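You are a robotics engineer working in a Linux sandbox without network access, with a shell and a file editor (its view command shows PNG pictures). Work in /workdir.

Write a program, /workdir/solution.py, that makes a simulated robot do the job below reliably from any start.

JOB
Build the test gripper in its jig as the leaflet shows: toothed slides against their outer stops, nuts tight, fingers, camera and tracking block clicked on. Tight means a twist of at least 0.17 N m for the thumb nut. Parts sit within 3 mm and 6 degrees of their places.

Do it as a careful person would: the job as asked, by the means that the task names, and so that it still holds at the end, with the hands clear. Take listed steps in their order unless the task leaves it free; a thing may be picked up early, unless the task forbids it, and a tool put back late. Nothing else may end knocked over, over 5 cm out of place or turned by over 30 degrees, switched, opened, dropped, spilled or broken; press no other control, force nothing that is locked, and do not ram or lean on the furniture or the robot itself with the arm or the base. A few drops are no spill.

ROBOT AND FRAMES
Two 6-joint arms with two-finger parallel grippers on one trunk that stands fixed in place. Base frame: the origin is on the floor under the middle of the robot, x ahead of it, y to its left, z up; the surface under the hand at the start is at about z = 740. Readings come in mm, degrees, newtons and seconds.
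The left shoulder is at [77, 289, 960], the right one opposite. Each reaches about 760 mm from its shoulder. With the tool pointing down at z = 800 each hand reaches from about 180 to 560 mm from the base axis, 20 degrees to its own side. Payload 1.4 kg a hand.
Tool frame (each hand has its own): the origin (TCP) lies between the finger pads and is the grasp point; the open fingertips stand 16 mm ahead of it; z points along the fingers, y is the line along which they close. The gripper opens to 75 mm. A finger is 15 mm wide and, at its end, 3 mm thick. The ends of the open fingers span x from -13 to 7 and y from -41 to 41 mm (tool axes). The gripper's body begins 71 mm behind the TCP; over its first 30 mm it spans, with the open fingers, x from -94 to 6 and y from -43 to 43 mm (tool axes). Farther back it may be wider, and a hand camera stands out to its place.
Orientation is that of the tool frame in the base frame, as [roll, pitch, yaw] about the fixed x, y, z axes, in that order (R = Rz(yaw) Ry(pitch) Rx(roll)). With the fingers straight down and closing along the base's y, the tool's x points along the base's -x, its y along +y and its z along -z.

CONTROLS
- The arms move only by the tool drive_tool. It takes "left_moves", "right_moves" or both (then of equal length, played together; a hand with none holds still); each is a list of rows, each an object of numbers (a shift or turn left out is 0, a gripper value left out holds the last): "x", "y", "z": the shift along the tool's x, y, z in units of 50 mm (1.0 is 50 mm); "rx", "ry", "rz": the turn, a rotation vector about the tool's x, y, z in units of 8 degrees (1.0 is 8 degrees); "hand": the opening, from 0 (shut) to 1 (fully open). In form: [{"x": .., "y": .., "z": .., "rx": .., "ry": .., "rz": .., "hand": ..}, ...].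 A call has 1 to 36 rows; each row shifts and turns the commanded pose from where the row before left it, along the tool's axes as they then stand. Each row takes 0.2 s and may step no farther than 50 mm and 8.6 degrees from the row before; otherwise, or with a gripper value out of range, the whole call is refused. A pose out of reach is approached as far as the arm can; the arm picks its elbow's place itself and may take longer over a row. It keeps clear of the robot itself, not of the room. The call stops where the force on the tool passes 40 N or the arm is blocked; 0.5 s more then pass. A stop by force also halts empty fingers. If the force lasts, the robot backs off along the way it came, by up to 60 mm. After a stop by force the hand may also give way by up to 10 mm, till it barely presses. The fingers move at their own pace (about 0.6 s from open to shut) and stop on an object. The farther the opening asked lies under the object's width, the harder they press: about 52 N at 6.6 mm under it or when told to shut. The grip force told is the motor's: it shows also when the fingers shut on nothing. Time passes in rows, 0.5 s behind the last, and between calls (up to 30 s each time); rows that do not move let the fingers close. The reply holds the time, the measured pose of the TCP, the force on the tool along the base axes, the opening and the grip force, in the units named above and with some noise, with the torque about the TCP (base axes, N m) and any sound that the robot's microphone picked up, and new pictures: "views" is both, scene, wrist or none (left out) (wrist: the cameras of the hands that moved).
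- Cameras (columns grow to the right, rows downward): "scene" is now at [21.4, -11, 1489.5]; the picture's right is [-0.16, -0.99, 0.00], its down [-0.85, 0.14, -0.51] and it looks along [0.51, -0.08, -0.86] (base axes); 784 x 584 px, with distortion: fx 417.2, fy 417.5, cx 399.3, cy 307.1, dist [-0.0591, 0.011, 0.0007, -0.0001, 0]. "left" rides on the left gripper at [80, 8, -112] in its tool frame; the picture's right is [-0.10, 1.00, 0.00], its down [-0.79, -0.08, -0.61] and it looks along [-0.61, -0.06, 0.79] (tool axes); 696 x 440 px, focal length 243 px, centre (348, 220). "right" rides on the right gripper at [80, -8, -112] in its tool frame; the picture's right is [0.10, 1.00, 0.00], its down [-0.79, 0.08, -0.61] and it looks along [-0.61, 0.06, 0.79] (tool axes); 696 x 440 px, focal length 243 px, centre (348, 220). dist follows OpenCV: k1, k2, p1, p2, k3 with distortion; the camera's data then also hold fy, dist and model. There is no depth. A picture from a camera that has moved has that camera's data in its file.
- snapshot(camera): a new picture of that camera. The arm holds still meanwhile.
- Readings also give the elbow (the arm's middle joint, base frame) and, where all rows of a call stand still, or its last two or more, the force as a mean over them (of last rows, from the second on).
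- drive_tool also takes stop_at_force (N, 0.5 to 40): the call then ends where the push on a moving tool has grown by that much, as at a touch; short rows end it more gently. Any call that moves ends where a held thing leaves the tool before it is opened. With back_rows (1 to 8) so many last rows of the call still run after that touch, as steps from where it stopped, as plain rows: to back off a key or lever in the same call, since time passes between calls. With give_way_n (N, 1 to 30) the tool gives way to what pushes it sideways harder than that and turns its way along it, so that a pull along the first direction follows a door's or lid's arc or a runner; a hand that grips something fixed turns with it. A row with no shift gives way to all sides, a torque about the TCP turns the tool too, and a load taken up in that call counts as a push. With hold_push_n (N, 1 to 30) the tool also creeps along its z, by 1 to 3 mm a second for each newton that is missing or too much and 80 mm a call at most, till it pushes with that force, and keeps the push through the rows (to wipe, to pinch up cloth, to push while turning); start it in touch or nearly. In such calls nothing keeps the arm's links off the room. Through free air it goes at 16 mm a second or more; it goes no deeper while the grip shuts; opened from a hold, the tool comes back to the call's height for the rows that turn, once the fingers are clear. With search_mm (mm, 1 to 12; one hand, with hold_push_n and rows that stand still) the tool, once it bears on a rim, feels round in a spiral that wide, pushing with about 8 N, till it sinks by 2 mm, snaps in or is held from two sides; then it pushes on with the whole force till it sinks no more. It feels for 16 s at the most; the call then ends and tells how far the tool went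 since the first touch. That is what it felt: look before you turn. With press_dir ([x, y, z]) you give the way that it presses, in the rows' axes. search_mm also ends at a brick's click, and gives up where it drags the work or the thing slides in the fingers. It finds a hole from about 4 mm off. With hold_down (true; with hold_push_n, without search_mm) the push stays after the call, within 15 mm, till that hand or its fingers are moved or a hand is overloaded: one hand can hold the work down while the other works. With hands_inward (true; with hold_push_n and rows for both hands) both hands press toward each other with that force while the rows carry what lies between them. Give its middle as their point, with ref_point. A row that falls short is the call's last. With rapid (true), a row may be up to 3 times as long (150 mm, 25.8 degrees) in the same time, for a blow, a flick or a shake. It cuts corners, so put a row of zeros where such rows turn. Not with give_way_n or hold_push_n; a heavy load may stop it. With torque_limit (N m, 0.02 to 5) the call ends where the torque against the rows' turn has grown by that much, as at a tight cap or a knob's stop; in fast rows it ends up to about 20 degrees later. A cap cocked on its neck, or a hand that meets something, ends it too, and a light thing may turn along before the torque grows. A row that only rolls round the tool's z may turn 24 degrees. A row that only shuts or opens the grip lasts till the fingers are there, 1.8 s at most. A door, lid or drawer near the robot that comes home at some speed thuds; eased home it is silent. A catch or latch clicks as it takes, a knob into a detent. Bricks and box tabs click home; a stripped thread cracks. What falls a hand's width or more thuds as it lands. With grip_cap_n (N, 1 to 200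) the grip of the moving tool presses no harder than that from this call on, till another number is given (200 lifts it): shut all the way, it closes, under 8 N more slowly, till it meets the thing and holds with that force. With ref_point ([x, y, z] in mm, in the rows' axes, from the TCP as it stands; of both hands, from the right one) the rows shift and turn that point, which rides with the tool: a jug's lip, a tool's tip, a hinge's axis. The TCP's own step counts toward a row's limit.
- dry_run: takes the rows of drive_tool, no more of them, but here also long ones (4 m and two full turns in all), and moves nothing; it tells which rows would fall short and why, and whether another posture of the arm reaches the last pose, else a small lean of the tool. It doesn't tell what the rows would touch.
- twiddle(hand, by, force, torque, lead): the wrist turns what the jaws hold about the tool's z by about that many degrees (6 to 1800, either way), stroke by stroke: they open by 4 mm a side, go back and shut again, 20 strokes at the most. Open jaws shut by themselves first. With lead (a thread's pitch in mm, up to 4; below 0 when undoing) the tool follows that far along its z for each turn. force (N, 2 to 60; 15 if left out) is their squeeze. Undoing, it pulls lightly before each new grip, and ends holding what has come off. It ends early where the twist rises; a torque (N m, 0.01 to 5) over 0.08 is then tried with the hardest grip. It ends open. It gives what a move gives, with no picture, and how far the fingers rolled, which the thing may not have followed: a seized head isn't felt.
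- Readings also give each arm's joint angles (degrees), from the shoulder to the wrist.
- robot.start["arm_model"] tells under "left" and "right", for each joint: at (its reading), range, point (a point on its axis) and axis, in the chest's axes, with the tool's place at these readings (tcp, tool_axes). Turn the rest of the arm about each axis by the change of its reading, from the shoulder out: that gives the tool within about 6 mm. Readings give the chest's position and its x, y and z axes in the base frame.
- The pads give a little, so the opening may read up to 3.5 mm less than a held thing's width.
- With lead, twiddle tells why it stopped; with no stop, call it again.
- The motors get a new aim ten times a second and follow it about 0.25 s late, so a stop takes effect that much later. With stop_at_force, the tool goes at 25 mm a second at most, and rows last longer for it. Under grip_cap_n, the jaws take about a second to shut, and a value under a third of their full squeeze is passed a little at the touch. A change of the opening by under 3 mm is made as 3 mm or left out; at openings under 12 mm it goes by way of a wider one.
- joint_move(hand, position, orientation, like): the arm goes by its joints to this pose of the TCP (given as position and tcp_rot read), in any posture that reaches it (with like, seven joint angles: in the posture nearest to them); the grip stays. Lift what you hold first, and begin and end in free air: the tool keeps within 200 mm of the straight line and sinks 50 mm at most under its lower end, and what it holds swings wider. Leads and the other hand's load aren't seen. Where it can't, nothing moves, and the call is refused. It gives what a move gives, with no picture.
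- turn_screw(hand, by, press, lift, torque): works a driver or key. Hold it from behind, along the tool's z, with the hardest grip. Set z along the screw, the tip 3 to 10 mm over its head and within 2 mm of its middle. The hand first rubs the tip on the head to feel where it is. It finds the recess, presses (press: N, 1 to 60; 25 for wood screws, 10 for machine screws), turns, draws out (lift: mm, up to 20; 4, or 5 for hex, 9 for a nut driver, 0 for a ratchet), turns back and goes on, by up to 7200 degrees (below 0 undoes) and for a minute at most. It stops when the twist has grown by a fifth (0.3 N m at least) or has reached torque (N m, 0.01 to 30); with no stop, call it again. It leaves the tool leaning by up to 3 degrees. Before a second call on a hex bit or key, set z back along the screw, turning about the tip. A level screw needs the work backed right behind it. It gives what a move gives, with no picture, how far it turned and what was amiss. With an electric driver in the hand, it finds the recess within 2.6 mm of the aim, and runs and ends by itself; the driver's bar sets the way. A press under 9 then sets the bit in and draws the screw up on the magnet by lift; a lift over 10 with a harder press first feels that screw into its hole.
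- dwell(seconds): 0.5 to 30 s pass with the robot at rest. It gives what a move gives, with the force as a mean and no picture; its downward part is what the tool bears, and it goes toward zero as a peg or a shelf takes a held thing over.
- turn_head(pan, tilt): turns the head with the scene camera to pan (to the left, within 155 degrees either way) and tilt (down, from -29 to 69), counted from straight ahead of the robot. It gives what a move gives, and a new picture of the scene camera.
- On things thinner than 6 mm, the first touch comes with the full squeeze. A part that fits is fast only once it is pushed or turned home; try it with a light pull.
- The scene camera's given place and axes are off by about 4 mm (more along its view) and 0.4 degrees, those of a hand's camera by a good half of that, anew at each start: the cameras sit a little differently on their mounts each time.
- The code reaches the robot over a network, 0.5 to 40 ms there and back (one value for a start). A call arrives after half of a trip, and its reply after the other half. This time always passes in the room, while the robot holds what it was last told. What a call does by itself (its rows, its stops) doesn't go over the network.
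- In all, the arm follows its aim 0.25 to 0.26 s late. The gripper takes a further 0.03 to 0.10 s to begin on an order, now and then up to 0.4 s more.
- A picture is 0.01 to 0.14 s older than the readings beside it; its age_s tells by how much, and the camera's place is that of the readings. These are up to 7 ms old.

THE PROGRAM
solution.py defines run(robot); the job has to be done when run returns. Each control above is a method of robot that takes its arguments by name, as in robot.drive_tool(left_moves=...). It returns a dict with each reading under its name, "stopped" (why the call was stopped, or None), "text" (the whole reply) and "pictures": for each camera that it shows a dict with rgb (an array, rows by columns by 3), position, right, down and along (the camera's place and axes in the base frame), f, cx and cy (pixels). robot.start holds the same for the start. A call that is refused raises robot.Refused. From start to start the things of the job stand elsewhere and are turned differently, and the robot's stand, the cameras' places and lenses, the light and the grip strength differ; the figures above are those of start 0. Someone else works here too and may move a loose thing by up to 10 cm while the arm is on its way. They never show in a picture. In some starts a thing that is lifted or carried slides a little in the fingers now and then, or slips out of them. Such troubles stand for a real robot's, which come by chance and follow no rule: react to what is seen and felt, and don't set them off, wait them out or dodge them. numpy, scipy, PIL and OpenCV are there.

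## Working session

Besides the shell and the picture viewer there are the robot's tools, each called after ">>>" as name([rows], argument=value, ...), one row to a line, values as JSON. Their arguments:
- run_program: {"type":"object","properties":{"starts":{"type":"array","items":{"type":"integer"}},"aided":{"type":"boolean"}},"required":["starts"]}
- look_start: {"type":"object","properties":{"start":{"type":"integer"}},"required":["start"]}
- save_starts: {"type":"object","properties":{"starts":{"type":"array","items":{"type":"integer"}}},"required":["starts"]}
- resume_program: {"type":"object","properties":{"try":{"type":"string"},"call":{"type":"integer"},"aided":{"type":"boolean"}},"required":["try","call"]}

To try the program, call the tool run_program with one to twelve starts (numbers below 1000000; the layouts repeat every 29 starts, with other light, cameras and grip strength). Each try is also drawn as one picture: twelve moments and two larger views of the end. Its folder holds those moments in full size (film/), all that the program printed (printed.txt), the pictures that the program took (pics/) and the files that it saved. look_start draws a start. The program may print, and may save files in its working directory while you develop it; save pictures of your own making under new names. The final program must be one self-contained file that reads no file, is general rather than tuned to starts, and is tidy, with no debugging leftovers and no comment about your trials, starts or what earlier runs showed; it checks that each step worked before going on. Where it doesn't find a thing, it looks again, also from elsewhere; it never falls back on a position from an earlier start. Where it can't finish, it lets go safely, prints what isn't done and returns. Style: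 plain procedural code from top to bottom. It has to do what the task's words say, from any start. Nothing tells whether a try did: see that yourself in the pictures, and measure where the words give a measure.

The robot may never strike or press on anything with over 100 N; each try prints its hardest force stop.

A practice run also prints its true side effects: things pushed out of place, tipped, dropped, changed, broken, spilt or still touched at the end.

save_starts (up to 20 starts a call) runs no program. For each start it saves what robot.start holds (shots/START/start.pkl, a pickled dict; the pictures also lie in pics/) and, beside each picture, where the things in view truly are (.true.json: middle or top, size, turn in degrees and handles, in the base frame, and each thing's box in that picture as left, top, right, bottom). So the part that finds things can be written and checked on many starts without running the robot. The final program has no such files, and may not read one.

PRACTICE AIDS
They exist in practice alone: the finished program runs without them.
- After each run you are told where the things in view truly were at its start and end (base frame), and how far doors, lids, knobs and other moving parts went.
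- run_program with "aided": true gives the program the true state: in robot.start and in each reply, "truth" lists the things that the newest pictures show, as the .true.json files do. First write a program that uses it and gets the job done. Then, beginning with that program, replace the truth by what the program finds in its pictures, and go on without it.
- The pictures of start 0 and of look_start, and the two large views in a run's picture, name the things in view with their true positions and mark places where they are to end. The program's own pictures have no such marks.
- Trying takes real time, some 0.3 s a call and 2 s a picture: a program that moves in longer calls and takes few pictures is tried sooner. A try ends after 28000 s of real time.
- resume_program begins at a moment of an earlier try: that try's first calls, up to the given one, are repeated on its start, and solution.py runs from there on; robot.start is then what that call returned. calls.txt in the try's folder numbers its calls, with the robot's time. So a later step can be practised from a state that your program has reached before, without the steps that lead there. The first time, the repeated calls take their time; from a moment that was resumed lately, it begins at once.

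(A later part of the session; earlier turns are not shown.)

```bash
cd /workdir && cat src/f_world.py src/g_find.py
```

```text
# ---------------------------------------------------------------------------
# What is known: one Kalman filter over the arms' reading errors, the head camera and the things
# Its state is made of slots of six values. A thing's pose is given in its parent: the room, a hand or another thing.
# ---------------------------------------------------------------------------

ZERO, SAG, SHOULDER, MOUNT, DRIFT, JITTER = range(6)
ARM_DOUBT = np.array([[1.5, 1.5, 1.5, 3.0, 3.0, 3.0], [0.01, 0.15, 0.25, 1.2, 1.2, 1.2], [2.5, 2.5, 2.0, 0.5, 0.8, 0.3],
                      [2.0, 2.0, 2.0, 0.3, 0.3, 0.3], [0.07, 0.1, 0.1, 0.25, 0.25, 0.25],
                      [0.35, 0.35, 0.35, 0.1, 0.1, 0.1]])
HEAD_SLOT, SLOTS = 12, 52
FIT_DOUBT = np.array([0.1, 0.1, 0.1, 0.15, 0.15, 0.15])

ARMS = {}
THINGS = []
WORLD = {}


class Trouble(Exception):
    """Something did not go as planned."""


def slot(index):
    return slice(6 * index, 6 * index + 6)


def arm_slot(hand, which):
    return slot(6 * HANDS.index(hand) + which)


def reset_doubt(where, cov):
    WORLD["cov"][where, :] = WORLD["cov"][:, where] = 0
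    WORLD["cov"][where, where] = cov


def variance(spread):
    return np.diag(np.square(np.array(spread, float)))


def begin(robot):
    THINGS.clear()
    WORLD.update(robot=robot, cov=np.zeros((6 * SLOTS, 6 * SLOTS)), head=np.zeros(6), clutter=[], examined=[])
    reset_doubt(slot(HEAD_SLOT), variance([3, 3, 6, 0.4, 0.4, 0.4]))
    for hand in HANDS:
        ARMS[hand] = dict(errors=np.zeros((6, 6)), aim=read_pose(robot.start, hand), q=np.zeros(6))
        for which, doubt in enumerate(ARM_DOUBT):
            reset_doubt(arm_slot(hand, which), variance(doubt))
    take_readings(robot.start, HANDS)


def read_pose(reply, hand):
    return pose(Rotation.from_euler("xyz", reply[hand + "_tcp_rot"], degrees=True).as_matrix(), reply[hand + "_position"])


def take_readings(reply, driven):
    """Notes a reply's readings. With a move, the part of an arm's error that depends on its posture fades."""
    for hand, arm in ARMS.items():
        q = joints_for(hand, read_pose(reply, hand))
        arm.update(opening=reply[hand + "_grip_width"], force=np.array(reply[hand + "_ft_force"]))
        if hand in driven or np.abs(q - arm["q"]).max() > 1:
            for which, kept in ((DRIFT, np.exp(-length(q - arm["q"]) / 40)), (JITTER, 0.0)):
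                where = arm_slot(hand, which)
                arm["errors"][which] *= kept
                WORLD["cov"][where, :] *= kept
                WORLD["cov"][:, where] *= kept
                WORLD["cov"][where, where] += (1 - kept ** 2) * variance(ARM_DOUBT[which])
            arm["q"] = q


def joint_errors(hand, q):
    errors = ARMS[hand]["errors"]
    return errors[ZERO] + errors[SAG] * gravity_torques(hand, q) + errors[DRIFT]


def shoulder_error(hand):
    return about(shoulder(hand), from_twist(ARMS[hand]["errors"][SHOULDER]))


def true_frames(hand, q):
    """Where links and tool truly are at these joint readings."""
    return shoulder_error(hand) @ np.array(link_frames(hand, q + joint_errors(hand, q)))


def readings_for(hand, T):
    """The joint readings at which the tool truly has these poses."""
    q = joints_for(hand, inverse(shoulder_error(hand)) @ T)
    reading = q - joint_errors(hand, q - joint_errors(hand, q))
    return np.where(q[..., 2:3] < JOINT_LOW[2] - 5, q, reading)


def located(of):
    """The pose of a hand, a thing or the room (None), and its twist per unit of each of the filter's values."""
    rates = np.zeros((6, 6 * SLOTS))
    if of is None:
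        return np.eye(4), rates
    if isinstance(of, dict):
        parent, rates = located(of["parent"])
        T = parent @ of["pose"]
        rates[:, of["slot"]] = adjoint(T)
        return T, rates
    arm = ARMS[of]
    frames = true_frames(of, arm["q"])
    joints = joint_rates(of, frames)
    for which, part in ((ZERO, joints), (DRIFT, joints), (SAG, joints * gravity_torques(of, arm["q"])),
                        (SHOULDER, adjoint(shift(*shoulder(of)))), (JITTER, adjoint(frames[6]))):
        rates[:, arm_slot(of, which)] = part
    return frames[6] @ from_twist(arm["errors"][JITTER]), rates


def place_of(of):
    if isinstance(of, dict):
        return of["pose"] if of["parent"] is None else place_of(of["parent"]) @ of["pose"]
    return true_frames(of, ARMS[of]["q"])[6] @ from_twist(ARMS[of]["errors"][JITTER])


def middle_of(thing):
    return apply(place_of(thing), thing["shape"]["centre"])


def camera_located(view):
    if view["camera"] == "scene":
        T, rates = view["told"] @ from_twist(WORLD["head"]), located(None)[1]
        rates[:, slot(HEAD_SLOT)] = adjoint(T)
        return T, rates
    hand = view["camera"]
    tool, rates = located(hand)
    T = tool @ CAMERA_MOUNT[hand] @ from_twist(ARMS[hand]["errors"][MOUNT])
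    rates[:, arm_slot(hand, MOUNT)] = adjoint(T)
    return T, rates


def relative(first, second):
    """The second located thing as seen from the first, with the rates of its twist in its own frame."""
    return inverse(first[0]) @ second[0], adjoint(inverse(second[0])) @ (second[1] - first[1])


def learn(rates, H, g):
    """Takes in a measurement of rates @ state, given by its information matrix and gradient."""
    cross_cov = WORLD["cov"] @ rates.T
    gain = cross_cov @ np.linalg.inv(np.eye(len(H)) + H @ rates @ cross_cov)
    change = gain @ g
    cov = WORLD["cov"] - gain @ H @ cross_cov.T
    WORLD.update(cov=(cov + cov.T) / 2, head=WORLD["head"] + change[slot(HEAD_SLOT)])
    for i, hand in enumerate(HANDS):
        ARMS[hand]["errors"] += change[36 * i:36 * i + 36].reshape(6, 6)
    for thing in THINGS:
        thing["pose"] = thing["pose"] @ from_twist(change[thing["slot"]])


def hold_to(thing, frame, wanted, spread):
    """Takes in that a frame on a thing has the wanted pose in its parent, within a spread along each of its axes."""
    rates = located(None)[1]
    rates[:, thing["slot"]] = adjoint(inverse(frame))
    H = np.linalg.inv(variance(spread))
    learn(rates, H, H @ to_twist(inverse(thing["pose"] @ frame) @ wanted))


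def doubt_about(thing, axes, spread):
    """The covariance, in a thing's frame, of a spread about its middle along axes given in the base frame."""
    A = adjoint(pose(place_of(thing)[:3, :3].T @ axes[:3, :3], thing["shape"]["centre"]))
    return A @ variance(spread) @ A.T


def loosen(thing, axes, spread):
    WORLD["cov"][thing["slot"], thing["slot"]] += doubt_about(thing, axes, spread)


def add_thing(kind, T, spread, parent=None, body=None):
    taken = [thing["slot"] for thing in THINGS]
    free = [slot(i) for i in range(HEAD_SLOT + 1, SLOTS) if slot(i) not in taken]
    if not free:
        raise Trouble("there are more things on the table than can be kept track of")
    thing = dict(kind=kind, shape=body or KINDS[kind]["shape"], pose=T, parent=parent, slot=free[0])
    THINGS.append(thing)
    reset_doubt(thing["slot"], doubt_about(thing, np.eye(4), spread))
    return thing


def forget(thing):
    THINGS[:] = [other for other in THINGS if other is not thing]


def hand_over(thing, parent):
    """Makes a thing ride with another parent from where it is."""
    T, rates = relative(located(parent), located(thing))
    change = np.eye(6 * SLOTS)
    change[thing["slot"]] = rates
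    WORLD["cov"] = change @ WORLD["cov"] @ change.T
    thing.update(pose=T, parent=parent)


def things_of(kind):
    return [thing for thing in THINGS if thing["kind"] == kind]


def is_held(thing):
    return isinstance(thing["parent"], str)


def held_by(hand):
    return next((thing for thing in THINGS if is_held(thing) and thing["parent"] == hand), None)


def arm_shapes(hand, q=None, opening=None):
    """An arm with what it holds, as a list of (shape, pose)."""
    frames = true_frames(hand, ARMS[hand]["q"] if q is None else q)
    tool = place_of(hand) if q is None else frames[6]
    held = [(thing["shape"], tool @ thing["pose"]) for thing in [held_by(hand)] if thing]
    return (held + hand_shapes(tool, ARMS[hand]["opening"] if opening is None else opening)
            + [(WRIST, frames[3]), (FOREARM, frames[2]), (UPPER_ARM, frames[1])])


def thing_shapes(*but):
    """The things that are not in a hand, as a list of (shape, pose)."""
    return [(thing["shape"], place_of(thing)) for thing in THINGS
            if not is_held(thing) and not any(thing is other for other in but)]


def seen_from(camera, shapes):
    back = inverse(camera)
    return [(body, back @ T) for body, T in shapes]


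def blockers(view, body=None):
    """All that can hide a shape from a view's camera, in that camera's frame."""
    shapes = thing_shapes()
    for hand in HANDS:
        shapes += [pair for pair in arm_shapes(hand) if hand != view["camera"] or pair[0] is not CAMERA_CASE]
    camera = camera_located(view)[0]
    return seen_from(camera, [(other, T) for other, T in shapes
                              if body is None or other is not body[0] or not np.allclose(T, body[1], atol=1e-6)])


def fit_located(view, body, where, extra=0.0):
    """Fits a located shape to a picture; extra is a covariance that widens the search."""
    T, rates = relative(camera_located(view), where)
    far = max(1.0, length(apply(T, body["centre"])) / 130)
    A = adjoint(shift(*body["centre"]))
    floor = A @ variance(FIT_DOUBT * np.repeat([far ** 1.5, far], 3)) @ A.T
    fit = fit_edges(view, body, T, rates @ WORLD["cov"] @ rates.T + floor + extra, blockers(view, (body, where[0])))
    if fit:
        fit.update(rates=rates, floor=floor, pose=T @ from_twist(fit["twist"]))
    return fit


def tempered(fit):
    """A fit's information matrix and gradient, with what can't be trusted in any one picture allowed for."""
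    temper = np.linalg.inv(np.eye(6) + fit["H"] @ fit["floor"])
    return temper @ fit["H"], temper @ fit["g"]


def likelihood(fit, extra=0.0):
    """The logarithm of how likely a fit is, given what was known before it and an extra covariance."""
    H, g = tempered(fit)
    cov = fit["rates"] @ WORLD["cov"] @ fit["rates"].T + extra
    M = np.eye(6) + H @ cov
    return (g @ cov @ np.linalg.solve(M, g) - np.linalg.slogdet(M)[1]) / 2


def take_in(fit):
    learn(fit["rates"], *tempered(fit))


# ---------------------------------------------------------------------------
# Finding things: what differs from the table's colour is matched against the parts' shapes
# ---------------------------------------------------------------------------

LYING = [3, 3, 0.3, 0.4, 0.4, 7]  # how well a thing is placed by its outline alone, and what the table leaves open
PROPPED = [3, 3, 4, 7, 7, 7]


def on_level(view, pixels, z):
    """Where the sight lines through pixels meet a level."""
    camera = camera_located(view)[0]
    flat = (np.asarray(pixels, float) - view["centre"]) / view["f"]
    rays = np.concatenate([flat, np.ones(flat.shape[:-1] + (1,))], -1) @ camera[:3, :3].T
    return camera[:3, 3] + rays * (z - camera[2, 3]) / np.minimum(rays[..., 2:], -0.05)


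def mask_of(view, shapes, grow=0):
    mask = silhouette(view, seen_from(camera_located(view)[0], shapes))
    kernel = cv2.getStructuringElement(cv2.MORPH_ELLIPSE, (2 * abs(grow) + 1,) * 2)
    return (cv2.dilate if grow > 0 else cv2.erode)(mask, kernel) > 0


def colours(view):
    """Each pixel's colour as against the table round it; HIDDEN where an arm may be."""
    if "colours" not in view:
        logs = np.log(cv2.GaussianBlur(view["rgb"].astype(np.float32), (0, 0), 0.9) + 4)
        tints = np.dstack([logs[..., 0] - logs[..., 1], logs[..., 2] - logs[..., 1], logs.mean(2)])
        arms = [pair for hand in HANDS for pair in arm_shapes(hand)[bool(held_by(hand)):]
                if hand != view["camera"] or pair[0] is not CAMERA_CASE]
        covered = mask_of(view, arms, 3)
        view["table"] = mask_of(view, [(thing["shape"], thing["pose"]) for thing in things_of("table")], -3)
        bare = view["table"] & ~covered & ~mask_of(view, fixed_shapes())
        tints -= np.median(tints[bare] if bare.sum() > 500 else tints[~covered], axis=0)
        bare = (bare & (np.hypot(tints[..., 0], tints[..., 1]) < 0.06) & (tints[..., 2] > -0.9)).astype(np.float32)
        tints -= cv2.blur(tints * bare[..., None], (81, 81)) / (cv2.blur(bare, (81, 81))[..., None] + 0.02)
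        red, blue, light = np.moveaxis(tints, 2, 0)
        grey = (blue > 0.075) | (light < -1.0) | (light > 0.25)
        if view["camera"] == "scene":
            grey |= np.abs(light - cv2.medianBlur(np.ascontiguousarray(light), 5)) > 0.08
        view["colours"] = np.select([covered, red > np.where(blue < -0.2, 0.36, 0.2), (red < -0.2) & (blue > 0.3),
                                     red < -0.28, blue < -0.2, grey],
                                    [HIDDEN, ORANGE, BLUE, GREEN, YELLOW, GREY], PLAIN).astype(np.uint8)
    return view["colours"]


def fixed_shapes():
    return [(thing["shape"], place_of(thing)) for thing in THINGS if thing["kind"] in ("jig", "housing", "leaflet")]


def having(labels, wanted):
    return np.isin(np.arange(HIDDEN + 1), wanted)[labels]


def unexplained(view):
    """The colours of a picture, with all that known things account for marked as HIDDEN."""
    labels = colours(view).copy()
    for thing in THINGS:
        if thing["kind"] != "table":
            own = having(labels, [GREY] + KINDS[thing["kind"]]["colours"]) | (thing["kind"] == "leaflet")
            labels[own & mask_of(view, [(thing["shape"], place_of(thing))], 3)] = HIDDEN
    return labels


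def strays(view):
    """The patches on the table that no known thing accounts for, largest first."""
    labels = unexplained(view)
    odd = (labels != PLAIN) & (labels != HIDDEN) & view["table"]
    odd = cv2.morphologyEx(odd.astype(np.uint8), cv2.MORPH_OPEN, np.ones((3, 3), np.uint8))
    count, parts, _, middles = cv2.connectedComponentsWithStats(cv2.dilate(odd, np.ones((3, 3), np.uint8)))
    eye, patches = camera_located(view)[0], []
    for i in range(1, count):
        pixels = np.argwhere((parts == i) & (odd > 0))
        place = on_level(view, middles[i], TABLE + 10)
        depth = (place - eye[:3, 3]) @ eye[:3, 2]
        area = len(pixels) * (depth / view["f"]) ** 2 * depth / length(place - eye[:3, 3])
        if area > 110:
            shares = np.bincount(labels[tuple(pixels.T)], minlength=HIDDEN) / len(pixels)
            patches.append(dict(place=place, area=area, pixels=pixels[:, ::-1], colours=np.flatnonzero(shares > 0.2)))
    return sorted(patches, key=lambda patch: -patch["area"])


def colour_fill(view, kind, T):
    """The share of a thing's unhidden outline that has its colours, and the share that is unhidden."""
    body = KINDS[kind]["shape"]
    seen = inverse(camera_located(view)[0]) @ T
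    pixels = np.argwhere(silhouette(view, [(body, seen)]))
    if len(pixels) < 8:
        return 0.0, 0.0
    pixels = pixels[thinned(len(pixels), 300)]
    rays = unit(np.c_[(pixels[:, ::-1] - view["centre"]) / view["f"], np.ones(len(pixels))])
    labels = colours(view)[tuple(pixels.T)]
    front = rays * (length(apply(seen, body["centre"])) - 0.3 * body["reach"])
    shown = (labels != HIDDEN) & ~hidden(front, blockers(view, (body, T)), 0.0)
    inside = in_picture(view, project(view, apply(seen, body["hull"]))).mean()
    return having(labels[shown], KINDS[kind]["colours"]).sum() / max(shown.sum(), 1), shown.mean() * inside


def tone_error(view, kind, T):
    """How badly the light and dark spots of a part fit the picture, from 0 to 1; the pose is in the camera's frame."""
    marks = KINDS[kind].get("tones", np.zeros((0, 7)))
    points, normals = apply(T, marks[:, :3]), marks[:, 3:6] @ T[:3, :3].T
    shown = (dot(normals, unit(points)) < -0.3) & in_picture(view, project(view, points))
    shown &= ~hidden(points + 0.7 * normals, blockers(view) + [(KINDS[kind]["shape"], T)], -0.2)
    tone, normals = marks[shown, 6], normals[shown]
    if not tone.any():
        return 0.1
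    light = sample(view["smooth"], project(view, points[shown])).mean(-1)
    weights = np.exp(6 * normals @ normals.T) * tone
    return np.abs(np.clip((light * weights.sum(1) / (weights @ light) - 0.45) / 0.4, 0, 1) - tone).mean()


def outline_matches(view, labels, kind, place, turns, span):
    """Slides a kind's outline over the picture within span of a place, at each turn: a list of (score, pose)."""
    body, back = KINDS[kind]["shape"], inverse(camera_located(view)[0])
    seen = apply(back, place)
    per_mm = view["f"] / seen[2] * length(seen) / seen[2]
    zoom = min(1.0, 28 / (body["reach"] * per_mm))
    half, slack = int(1.15 * body["reach"] * per_mm * zoom) + 3, int(span * per_mm * zoom) + 1
    worth = having(labels, KINDS[kind]["colours"]) - np.float32(0.8) * (labels == PLAIN)
    pixel = project(view, seen)
    window = cv2.warpAffine(cv2.blur(worth, (round(1 / zoom),) * 2), np.c_[zoom * np.eye(2), half + slack - zoom * pixel],
                            (2 * (half + slack) + 1,) * 2)
    matches = []
    for turn in turns:
        T = shift(*place[:2] - apply(turn, body["centre"])[:2], TABLE) @ turn
        middle = apply(T, body["centre"])
        small = dict(f=view["f"] * zoom, centre=half + zoom * (view["centre"] - project(view, apply(back, middle))))
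        outline = silhouette(small, [(body, back @ T)], (2 * half + 1,) * 2).astype(np.float32)
        _, score, _, at = cv2.minMaxLoc(cv2.matchTemplate(window, outline, cv2.TM_CCORR))
        matches.append((score / zoom ** 2, T, middle, pixel + (np.array(at) - slack) / zoom))
    scores, poses, middles, pixels = (np.array(column) for column in zip(*matches))
    poses[:, :3, 3] += on_level(view, pixels, middles[:, 2:]) - middles
    return [(scores[i], poses[i]) for i in np.argsort(-scores)]


def fit_guess(view, kind, T, spread):
    """Fits a part that is not yet known to a picture, from a guess of its pose; None if it does not show."""
    guess = dict(shape=KINDS[kind]["shape"], pose=T, parent=None)
    fit = fit_located(view, guess["shape"], (T, located(None)[1]), doubt_about(guess, np.eye(4), spread))
    if fit:
        fit.update(kind=kind, place=camera_located(view)[0] @ fit["pose"])
    return fit


def overlap(view, labels, patch, kind, T):
    """How well a part's outline and a patch cover each other, from 0 to 1."""
    outline = mask_of(view, [(KINDS[kind]["shape"], T)])
    own = having(labels, KINDS[kind]["colours"])
    left_out = (own & ~outline)[patch["pixels"][:, 1], patch["pixels"][:, 0]].sum()
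    return (own & outline).sum() / max(1, ((own | (labels == PLAIN)) & outline).sum() + left_out)


def guesses_for(view, labels, patch):
    """The kinds and poses whose outlines fit a patch about equally well."""
    guesses = []
    for kind, data in KINDS.items():
        if "grips" in data and set(data["colours"]) & set(patch["colours"]):
            for rest in resting_poses(kind):
                turns = rz(np.arange(0, 360 / data["turns"] if abs(rest[2, 2]) > 0.99 else 360, 10.0)) @ rest
                found = outline_matches(view, labels, kind, patch["place"], turns, 8 + 0.3 * np.sqrt(patch["area"]))
                for _ in range(4):
                    guesses += [(score, kind, T) for score, T in found[:1]]
                    found = [(score, T) for score, T in found if gap(T, guesses[-1][2])[1] > 25]
    best = max([score for score, _, _ in guesses], default=0)
    return [(kind, T) for score, kind, T in guesses if score > 0.8 * best > 0]


def recognise(view, patch):
    """Adds the part that best explains a patch to the known things; None if no part does."""
    labels, fits = unexplained(view), []
    for kind, T in guesses_for(view, labels, patch):
        beside = clearance([(KINDS[kind]["shape"], T)], thing_shapes(*things_of("table")), 5) < 3
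        spread = PROPPED if beside else LYING
        fit = fit_guess(view, kind, T, spread)
        if fit:
            fit.update(spread=spread, overlap=overlap(view, labels, patch, kind, fit["place"]))
            fit["merit"] += fit["overlap"] - 1.5 * tone_error(view, kind, fit["pose"]) + 0.03 * (T[2, 2] > 0.99)
            fits.append(fit)
    longest = max([fit["length"] for fit in fits], default=0)
    best = max(fits, key=lambda fit: fit["merit"] - (fit["met"] - 0.3) * (1 - fit["length"] / longest) / 2, default=None)
    if best and best["overlap"] > 0.6 and best["met"] > 0.5 and best["merit"] > 1.1:
        thing = add_thing(best["kind"], best["place"], np.multiply(best["spread"], [3, 3, 1, 1, 1, 2]))
        if best["spread"] is LYING:
            lay_flat(thing)
        return thing
    return None


def lay_flat(thing):
    """Sets a part's pose level on the table, in the way of lying that it is nearest to."""
    T, body = thing["pose"], thing["shape"]
    ups = np.array([rest[2] for rest in resting_poses(thing["kind"])])[:, :3] @ alike(thing["kind"])[:, :3, :3]
    up = max(ups.reshape(-1, 3) @ T[:3, :3].T, key=lambda up: up[2])
    T = about(apply(T, body["centre"]), turn_onto(up, UP)) @ T
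    thing["pose"] = shift(z=TABLE - apply(T, body["hull"])[:, 2].min()) @ T


def find_fixture(view, kind, span):
    """Adds a thing that stands roughly square to the robot, where its outline and edges fit best."""
    labels, turns = unexplained(view), rz(np.arange(-120, -59, 4.0))
    matches = [outline_matches(view, labels, kind, patch["place"], turns, span)[0]
               for patch in strays(view) if patch["area"] > 2000]
    if not matches:
        raise Trouble(f"the {kind} was not found")
    place = apply(max(matches, key=lambda match: match[0])[1], KINDS[kind]["shape"]["centre"])
    return add_thing(kind, outline_matches(view, labels, kind, place, turns, 20)[0][1], [8, 8, 0.05, 0.05, 0.05, 4])
```

```bash
cd /workdir && cat src/h_move.py src/i_look.py
```

```text
# ---------------------------------------------------------------------------
# Moving an arm; paths are lists of joint readings
# ---------------------------------------------------------------------------

TRAVEL, CARRY, NEAR, CREEP = 40.0, 30.0, 10.0, 3.0  # millimetres a row
ROW_UNITS = np.array([50, 50, 50, 8, 8, 8])
ARM_TO_ARM = 25.0  # kept between the arms on top of any other margin


def call(control, driven=(), **arguments):
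    reply = getattr(WORLD["robot"], control)(**arguments)
    if "left_position" in reply:
        take_readings(reply, driven)
    return reply


def aimed_at(hand):
    return joints_for(hand, ARMS[hand]["aim"])


def in_steps(hand, start, end, pace):
    """The joint angles on from start to end, in steps of at most pace millimetres and a like turn."""
    tools = link_frames(hand, np.linspace(start, end, 7))[6]
    distance, angle = 6 * np.max([gap(a, b) for a, b in zip(tools, tools[1:])], 0)
    return np.linspace(start, end, 2 + int(max(distance / pace, angle / min(7.5, pace / 4))))[1:]


def drive(hand, path, pace, opening=None, **options):
    """Leads the arm's aim along a path and lets the arm settle; the reply tells whether it was stopped."""
    arm, joints, rows = ARMS[hand], [aimed_at(hand)], []
    for q in path:
        if joint_room(q) < -1:
            raise Trouble(f"the {hand} arm can't reach as far as it should")
        joints += list(in_steps(hand, joints[-1], q, pace))
    aims = [arm["aim"]] + list(link_frames(hand, np.array(joints[1:] + joints[-1:]))[6])
    for a, b in zip(aims, aims[1:]):
        rows.append(dict(zip(("x", "y", "z", "rx", "ry", "rz"), (to_twist(inverse(a) @ b) / ROW_UNITS).tolist())))
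    if opening is not None:
        rows[0]["hand"] = float(np.clip(opening / WIDE_OPEN, 0, 1))
    for first in range(0, len(rows), 36):
        reply = call("drive_tool", [hand], **{hand + "_moves": rows[first:first + 36]}, **options)
        arm["aim"] = aims[min(first + 36, len(rows))]
        if reply["stopped"] or "out of reach" in reply["text"]:
            arm["aim"] = read_pose(reply, hand)
            reply["stopped"] = reply["stopped"] or "it fell short"
            break
    return reply


def move(hand, path, pace, opening=None):
    """A drive that is to meet nothing."""
    stopped = drive(hand, path, pace, opening)["stopped"]
    if stopped:
        raise Trouble(f"the {hand} arm was stopped: {stopped}")


def set_jaws(hand, opening, **options):
    row = dict(hand=float(np.clip(opening / WIDE_OPEN, 0, 1)))
    return call("drive_tool", **{hand + "_moves": [row, {}, {}]}, **options)


def straight(hand, start, end):
    """The path on which the tool goes straight from one true pose to another."""
    count = 2 + int(gap(start, end)[0] / 12)
    return readings_for(hand, np.array([between(start, end, f) for f in np.linspace(0, 1, count)[1:]]))


def surroundings(hand, *but):
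    return thing_shapes(*but) + WORLD["clutter"], arm_shapes(OTHER[hand])


def room_at(hand, q, around, opening, enough):
    """How far the arm, with what it holds, is from all round it at these readings."""
    shapes = arm_shapes(hand, q, opening)
    return min(clearance(shapes, around[0], enough), clearance(shapes, around[1], enough + ARM_TO_ARM) - ARM_TO_ARM)


def is_free(hand, path, around, opening, margins):
    """Whether a path keeps its margins, which hold at its start and its end and widen away from them."""
    spacing = 6.0
    steps = np.vstack([in_steps(hand, a, b, spacing) for a, b in zip(path, path[1:])])
    i = 0
    while i < len(steps):
        needed = min(25.0, margins[0] + 0.2 * spacing * i, margins[1] + 0.2 * spacing * (len(steps) - 1 - i))
        room = room_at(hand, steps[i], around, opening, 90.0)
        if room < needed:
            return False
        i += 1 + int((room - 0.7 * needed) / (1.5 * spacing))
    return True


def raised(hand, q, height):
    """Readings near q at which the tool is higher by so much."""
    for _ in range(3):
        rates = joint_rates(hand, link_frames(hand, q), link_frames(hand, q)[6][:3, 3])
        q = q + rates.T @ np.linalg.solve(rates @ rates.T + 0.5 * np.eye(6), [0, 0, height / 3, 0, 0, 0])
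    return np.clip(q, JOINT_LOW + 2, JOINT_HIGH - 5)


def parked(hand):
    return joints_for(hand, shift(230, -500 * SIDE[hand], 1010) @ rz(-45 * SIDE[hand]) @ DOWN)


def free_path(hand, goal, opening):
    """A path to the goal that keeps clear of everything; None if there is none."""
    start, around = ARMS[hand]["q"], surroundings(hand)
    margins = [min(room, 0.4 * room) - 2 for room in (room_at(hand, q, around, opening, 30.0) for q in (start, goal))]
    heights = [(0, 0), (40, 40), (80, 80), (30, 130), (130, 30), (140, 140)]
    for middle in ([], [raised(hand, (start + goal) / 2, 160)], [parked(hand)]):
        for first, last in heights:
            path = [raised(hand, start, first)] * (first > 0) + middle + [raised(hand, goal, last)] * (last > 0) + [goal]
            if is_free(hand, [start] + path, around, opening, margins):
                return path
    return None


def travel(hand, goal, opening=None):
    """Takes the arm to these readings round all that is known."""
    if np.abs(goal - ARMS[hand]["q"]).max() > 1.5 or opening is not None:
        path = free_path(hand, goal, max(ARMS[hand]["opening"], opening or 0))
        if path is None:
            raise Trouble(f"the {hand} arm found no free way")
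        move(hand, path, CARRY if held_by(hand) else TRAVEL, opening)


def park(hand):
    travel(hand, parked(hand))


# ---------------------------------------------------------------------------
# Looking: choosing where a hand camera goes, and keeping the list of things up to date
# ---------------------------------------------------------------------------

HAND_CORNERS = np.vstack([apply(T, body["hull"]) for body, T in hand_shapes(np.eye(4), WIDE_OPEN)])
HAND_CORNERS = HAND_CORNERS[ConvexHull(HAND_CORNERS).vertices]
SIGHT_TURNS = np.array([rz(azimuth) @ ry(90 + slope) @ rz(roll) for azimuth in range(0, 360, 15)
                        for slope in (12, 24, 38, 52, 66, 80) for roll in range(0, 360, 20)])


def snapshot(camera):
    return dict(make_view(call("snapshot", camera=camera)["pictures"][camera]), camera=camera)


def is_loose(thing):
    return "grips" in KINDS[thing["kind"]] and thing["parent"] is None


def play_of(thing):
    """The covariance by which a thing may have slid since it was last seen."""
    if is_held(thing) and "play" not in thing:
        return doubt_about(thing, place_of(thing["parent"]), [3, 0.3, 3, 1.5, 7, 1.5])
    return doubt_about(thing, np.eye(4), thing.get("play", np.zeros(6)))


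def is_good(fit):
    return bool(fit) and fit["met"] > 0.45 and fit["surprise"] < 35


def measure(view, thing):
    """Takes in where a picture shows a thing. Returns True if it is there, False if not, None if it can't be told."""
    fit, play = fit_located(view, thing["shape"], located(thing)), play_of(thing)
    if not fit:
        return None
    slid = fit_located(view, thing["shape"], located(thing), play) if play.any() else None
    if is_good(slid) and slid["met"] > fit["met"] + 0.05 and likelihood(slid, play) > likelihood(slid) + 2:
        say('   SLID',thing['kind'],slid['twist'],fit['met'],slid['met'])
        WORLD["cov"][thing["slot"], thing["slot"]] += play
        fit = slid
    DEV['fit']=fit
    if is_good(fit):
        take_in(fit)
        return True
    fill, shown = colour_fill(view, thing["kind"], place_of(thing))
    return False if shown > 0.5 and (fit["met"] < 0.33 or fill < 0.25) else None


def look(camera):
    """A new picture, in which the known things are measured. Loose parts that are plainly gone are forgotten."""
    view = snapshot(camera)
    back = inverse(camera_located(view)[0])
    for thing in sorted(THINGS, key=lambda thing: (thing["kind"] != "housing", -thing["shape"]["reach"])):
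        seen = apply(back, middle_of(thing))
        near = camera == "scene" or length(seen) < 250 + 2 * thing["shape"]["reach"]
        thing["seen"] = None
        if near and seen[2] > 0 and thing["kind"] not in ("table", "leaflet"):
            thing["seen"] = measure(view, thing)
            if thing["seen"] is False and is_loose(thing):
                forget(thing)
    return view


def go_and_look(hand, target, cost, distances=(130, 165, 200, 240, 290)):
    """Looks at a point from the free viewpoint of least cost(sight directions, distances, joint readings)."""
    mount = CAMERA_MOUNT[hand] @ from_twist(ARMS[hand]["errors"][MOUNT])
    eyes = np.vstack([shift(*target) @ SIGHT_TURNS @ shift(z=-distance) for distance in distances])
    eyes, tools = np.vstack([eyes, eyes]), np.vstack([eyes @ rx(-aside) @ inverse(mount) for aside in (14, 27)])
    q = joints_for(hand, tools) - ARMS[hand]["errors"][ZERO]
    usable = np.flatnonzero(joint_room(q) > 6)
    usable = usable[apply(tools[usable], HAND_CORNERS)[..., 2].min(1) > TABLE + 35]
    around, tries = surroundings(hand), 0
    sight_lines = eyes[:, None, :3, 3] + np.linspace(0, 0.75, 6)[:, None] * (target - eyes[:, None, :3, 3])
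    for body, T in around[1][bool(held_by(OTHER[hand])):]:
        usable = usable[least_distances(body, T, apply(tools[usable], HAND_CORNERS)) > 40]
        usable = usable[least_distances(body, T, sight_lines[usable]) > 5]
    eyes, tools, q = eyes[usable], tools[usable], q[usable]
    costs = cost(eyes[:, :3, 2], np.linalg.norm(eyes[:, :3, 3] - target, axis=1), q)
    for i in np.argsort(costs + 0.05 * np.abs(q - ARMS[hand]["q"]).max(1))[:600]:
        reading = readings_for(hand, tools[i])
        short_of_it = np.array([[0, 0, length(eyes[i][:3, 3] - target) - 30]])
        if (joint_room(reading) > 3 and room_at(hand, reading, around, None, 25.0) > 20
                and not hidden(short_of_it, seen_from(eyes[i], thing_shapes() + around[1]), 4.0)[0]):
            path, tries = free_path(hand, reading, None), tries + 1
            if path:
                move(hand, path, TRAVEL)
                return look(hand)
            if tries > 5:
                break
    raise Trouble(f"the {hand} camera found no place to look from")


def sight_cost(azimuth, slope, distance=150):
    """Prefers to look along an azimuth, sloping down so far, from about a distance."""
    way = (rz(azimuth) @ ry(slope))[:3, 0]
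    return lambda sights, distances, q: angle_between(sights, way) + 0.2 * np.abs(distances - distance)


def hand_for(point):
    return "left" if point[1] > 0 else "right"


def bearing(hand, point):
    return heading(point - shoulder(hand))


def find_workplace():
    """Finds the table, the leaflet, the jig with the housing, and the rack in the head camera's picture."""
    view = snapshot("scene")
    THINGS.clear()

    def settle(thing):
        fit = fit_located(view, thing["shape"], located(thing))
        if not fit or fit["met"] < 0.3:
            raise Trouble(f"the {thing['kind']} was not found")
        thing["pose"] = thing["pose"] @ from_twist(fit["twist"])

    settle(add_thing("table", shift(630, 0, TABLE), [25, 60, 0.01, 0.01, 0.01, 0.7]))
    settle(find_fixture(view, "leaflet", 130))
    jig = find_fixture(view, "jig", 30)
    WORLD["housing"] = add_thing("housing", np.eye(4), [0.5, 0.5, 0.1, 0.1, 0.1, 0.5], jig)
    WORLD["built"] = dict(housing=WORLD["housing"])
    for thing in (WORLD["housing"], jig, find_fixture(view, "rack", 30)):
        if not measure(view, thing):
            raise Trouble(f"the {thing['kind']} was not found")
    note_clutter(view)


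def measure_mount(view):
    """Takes in where a hand camera sits, from the open jaws in its picture."""
    T, rates = relative(camera_located(view), located(view["camera"]))
    fit = fit_edges(view, OPEN_JAWS, T, rates @ WORLD["cov"] @ rates.T, [])
    if not fit or fit["met"] < 0.5:
        return False
    take_in(dict(fit, rates=rates, floor=variance([0.2, 0.2, 0.4, 0.3, 0.3, 0.3])))
    return True


def calibrate(hand):
    """Learns an arm's reading errors by looking at the housing from postures that differ widely."""
    target, postures, mounted = middle_of(WORLD["housing"]), [], measure_mount(snapshot(hand))

    def cost(sights, distances, q):
        novelty = np.min([np.linalg.norm(q - other, axis=1) for other in postures], 0) if postures else 0
        return angle_between(sights, -UP) * (0.2 if postures else 1) - novelty + 3 * np.maximum(20 - joint_room(q), 0)

    for attempt in range(12):
        view = go_and_look(hand, target, cost, (170, 210) if postures else (260 + 10 * attempt,))
        mounted = mounted or measure_mount(view)
        if WORLD["housing"]["seen"]:
            postures.append(ARMS[hand]["q"])
        if len(postures) == 6 and mounted:
            return park(hand)
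    raise Trouble(f"the {hand} camera does not see the housing where it should be")


def note_clutter(view):
    """Keeps the arms off whatever stands on the table and is not known."""
    patches, WORLD["clutter"] = strays(view), []
    for patch in patches:
        feet = np.vstack([on_level(view, patch["pixels"], TABLE + z)[:, :2] for z in (8, 0.3 * np.sqrt(patch["area"]))])
        corners = cv2.boxPoints(cv2.minAreaRect(feet.astype(np.float32))).astype(float)
        height = min(75.0, 20 + 1.2 * np.sqrt(patch["area"]))
        body = shape(prism(corners[ConvexHull(corners).vertices] - patch["place"][:2], 0, height))
        WORLD["clutter"].append((body, shift(*patch["place"][:2], TABLE)))
    return patches


def identify(view, places):
    """Recognises the patches that a hand camera sees whole and from near, close to one of the places."""
    eye = camera_located(view)[0][:3, 3]
    covered = cv2.dilate((colours(view) == HIDDEN).astype(np.uint8), np.ones((3, 3), np.uint8))
    tried = []
    while True:
        patch = next((patch for patch in strays(view) if patch["area"] > 200 and length(patch["place"] - eye) < 300
                      and any(length(patch["place"] - place) < 45 for place in places)
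                      and all(length(patch["place"] - place) > 3 for place in tried)
                      and in_picture(view, patch["pixels"], 2).all()
                      and covered[patch["pixels"][:, 1], patch["pixels"][:, 0]].mean() < 0.02), None)
        if patch is None:
            return
        tried.append(patch["place"])
        thing = recognise(view, patch)
        if thing and not measure(view, thing):
            forget(thing)


def examine(place, attempt):
    """Looks at a place from above, from another side with each attempt."""
    hand = hand_for(place)
    park(OTHER[hand])
    return go_and_look(hand, place, sight_cost(bearing(hand, place) + (0, 60, -60)[attempt % 3], 62, 190))


def take_stock():
    """Compares the head camera's picture with what is known, and has a close look at all that is new."""
    for hand in HANDS:
        park(hand)
    scene = look("scene")
    while True:
        places = [patch["place"] for patch in note_clutter(scene)]
        looks = [sum(length(place - other) < 20 for other in WORLD["examined"]) for place in places]
        if min(looks, default=2) >= 2:
            return
        count, place = min(zip(looks, places), key=lambda pair: (pair[0] >= 2, hand_for(pair[1]), pair[0], pair[1][1]))
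        WORLD["examined"].append(place)
        identify(examine(place, count), places)


def find_card():
    """The card stands in the rack, where the head camera can't tell it from its holder."""
    card = add_thing("card", place_of(things_of("rack")[0]) @ CARD_IN_RACK, [1.5, 1.5, 0.7, 3, 3, 2])
    place, hand = middle_of(card), hand_for(middle_of(card))
    park(OTHER[hand])
    for turn in (-40, 40, 0):
        go_and_look(hand, place, sight_cost(turn, 45))
        if card["seen"] is not None:
            return
    forget(card)


def find_bore(pinion):
    """The teeth leave three ways open in which the pinion's square bore may lie; a look into it tells which."""
    for attempt in range(3):
        place, up = middle_of(pinion), place_of(pinion)[:3, 2]
        hand = hand_for(place)
        park(OTHER[hand])
        view = go_and_look(hand, place, lambda sights, distances, q: (
            np.abs(wrap(angle_between(sights, up), 180)) + 0.2 * np.abs(distances - 130 - 35 * attempt)))
        T = inverse(camera_located(view)[0]) @ place_of(pinion)
        x, y = np.meshgrid(*[np.linspace(-6, 6, 61)] * 2)
        face = lifted(np.c_[x.ravel(), y.ravel()], 18.5 if T[:3, 2] @ T[:3, 3] < 0 else 0.5)
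        light = sample(view["smooth"], project(view, apply(T, face))).mean(-1).reshape(x.shape)
        along_y, along_x = np.gradient(np.log(light + 15))
        slopes = (along_x + 1j * along_y)[np.hypot(x, y) < 5.3]
        squareness = np.average(np.exp(4j * np.angle(slopes)), weights=np.abs(slopes) ** 1.5 + 1e-9)
        say('  bore',pinion['seen'],abs(squareness),np.degrees(np.angle(squareness)) / 4)
        if pinion["seen"] and abs(squareness) > 0.3:
            pinion["pose"] = pinion["pose"] @ rz(30 * round(np.degrees(np.angle(squareness)) / 120))
            return
```

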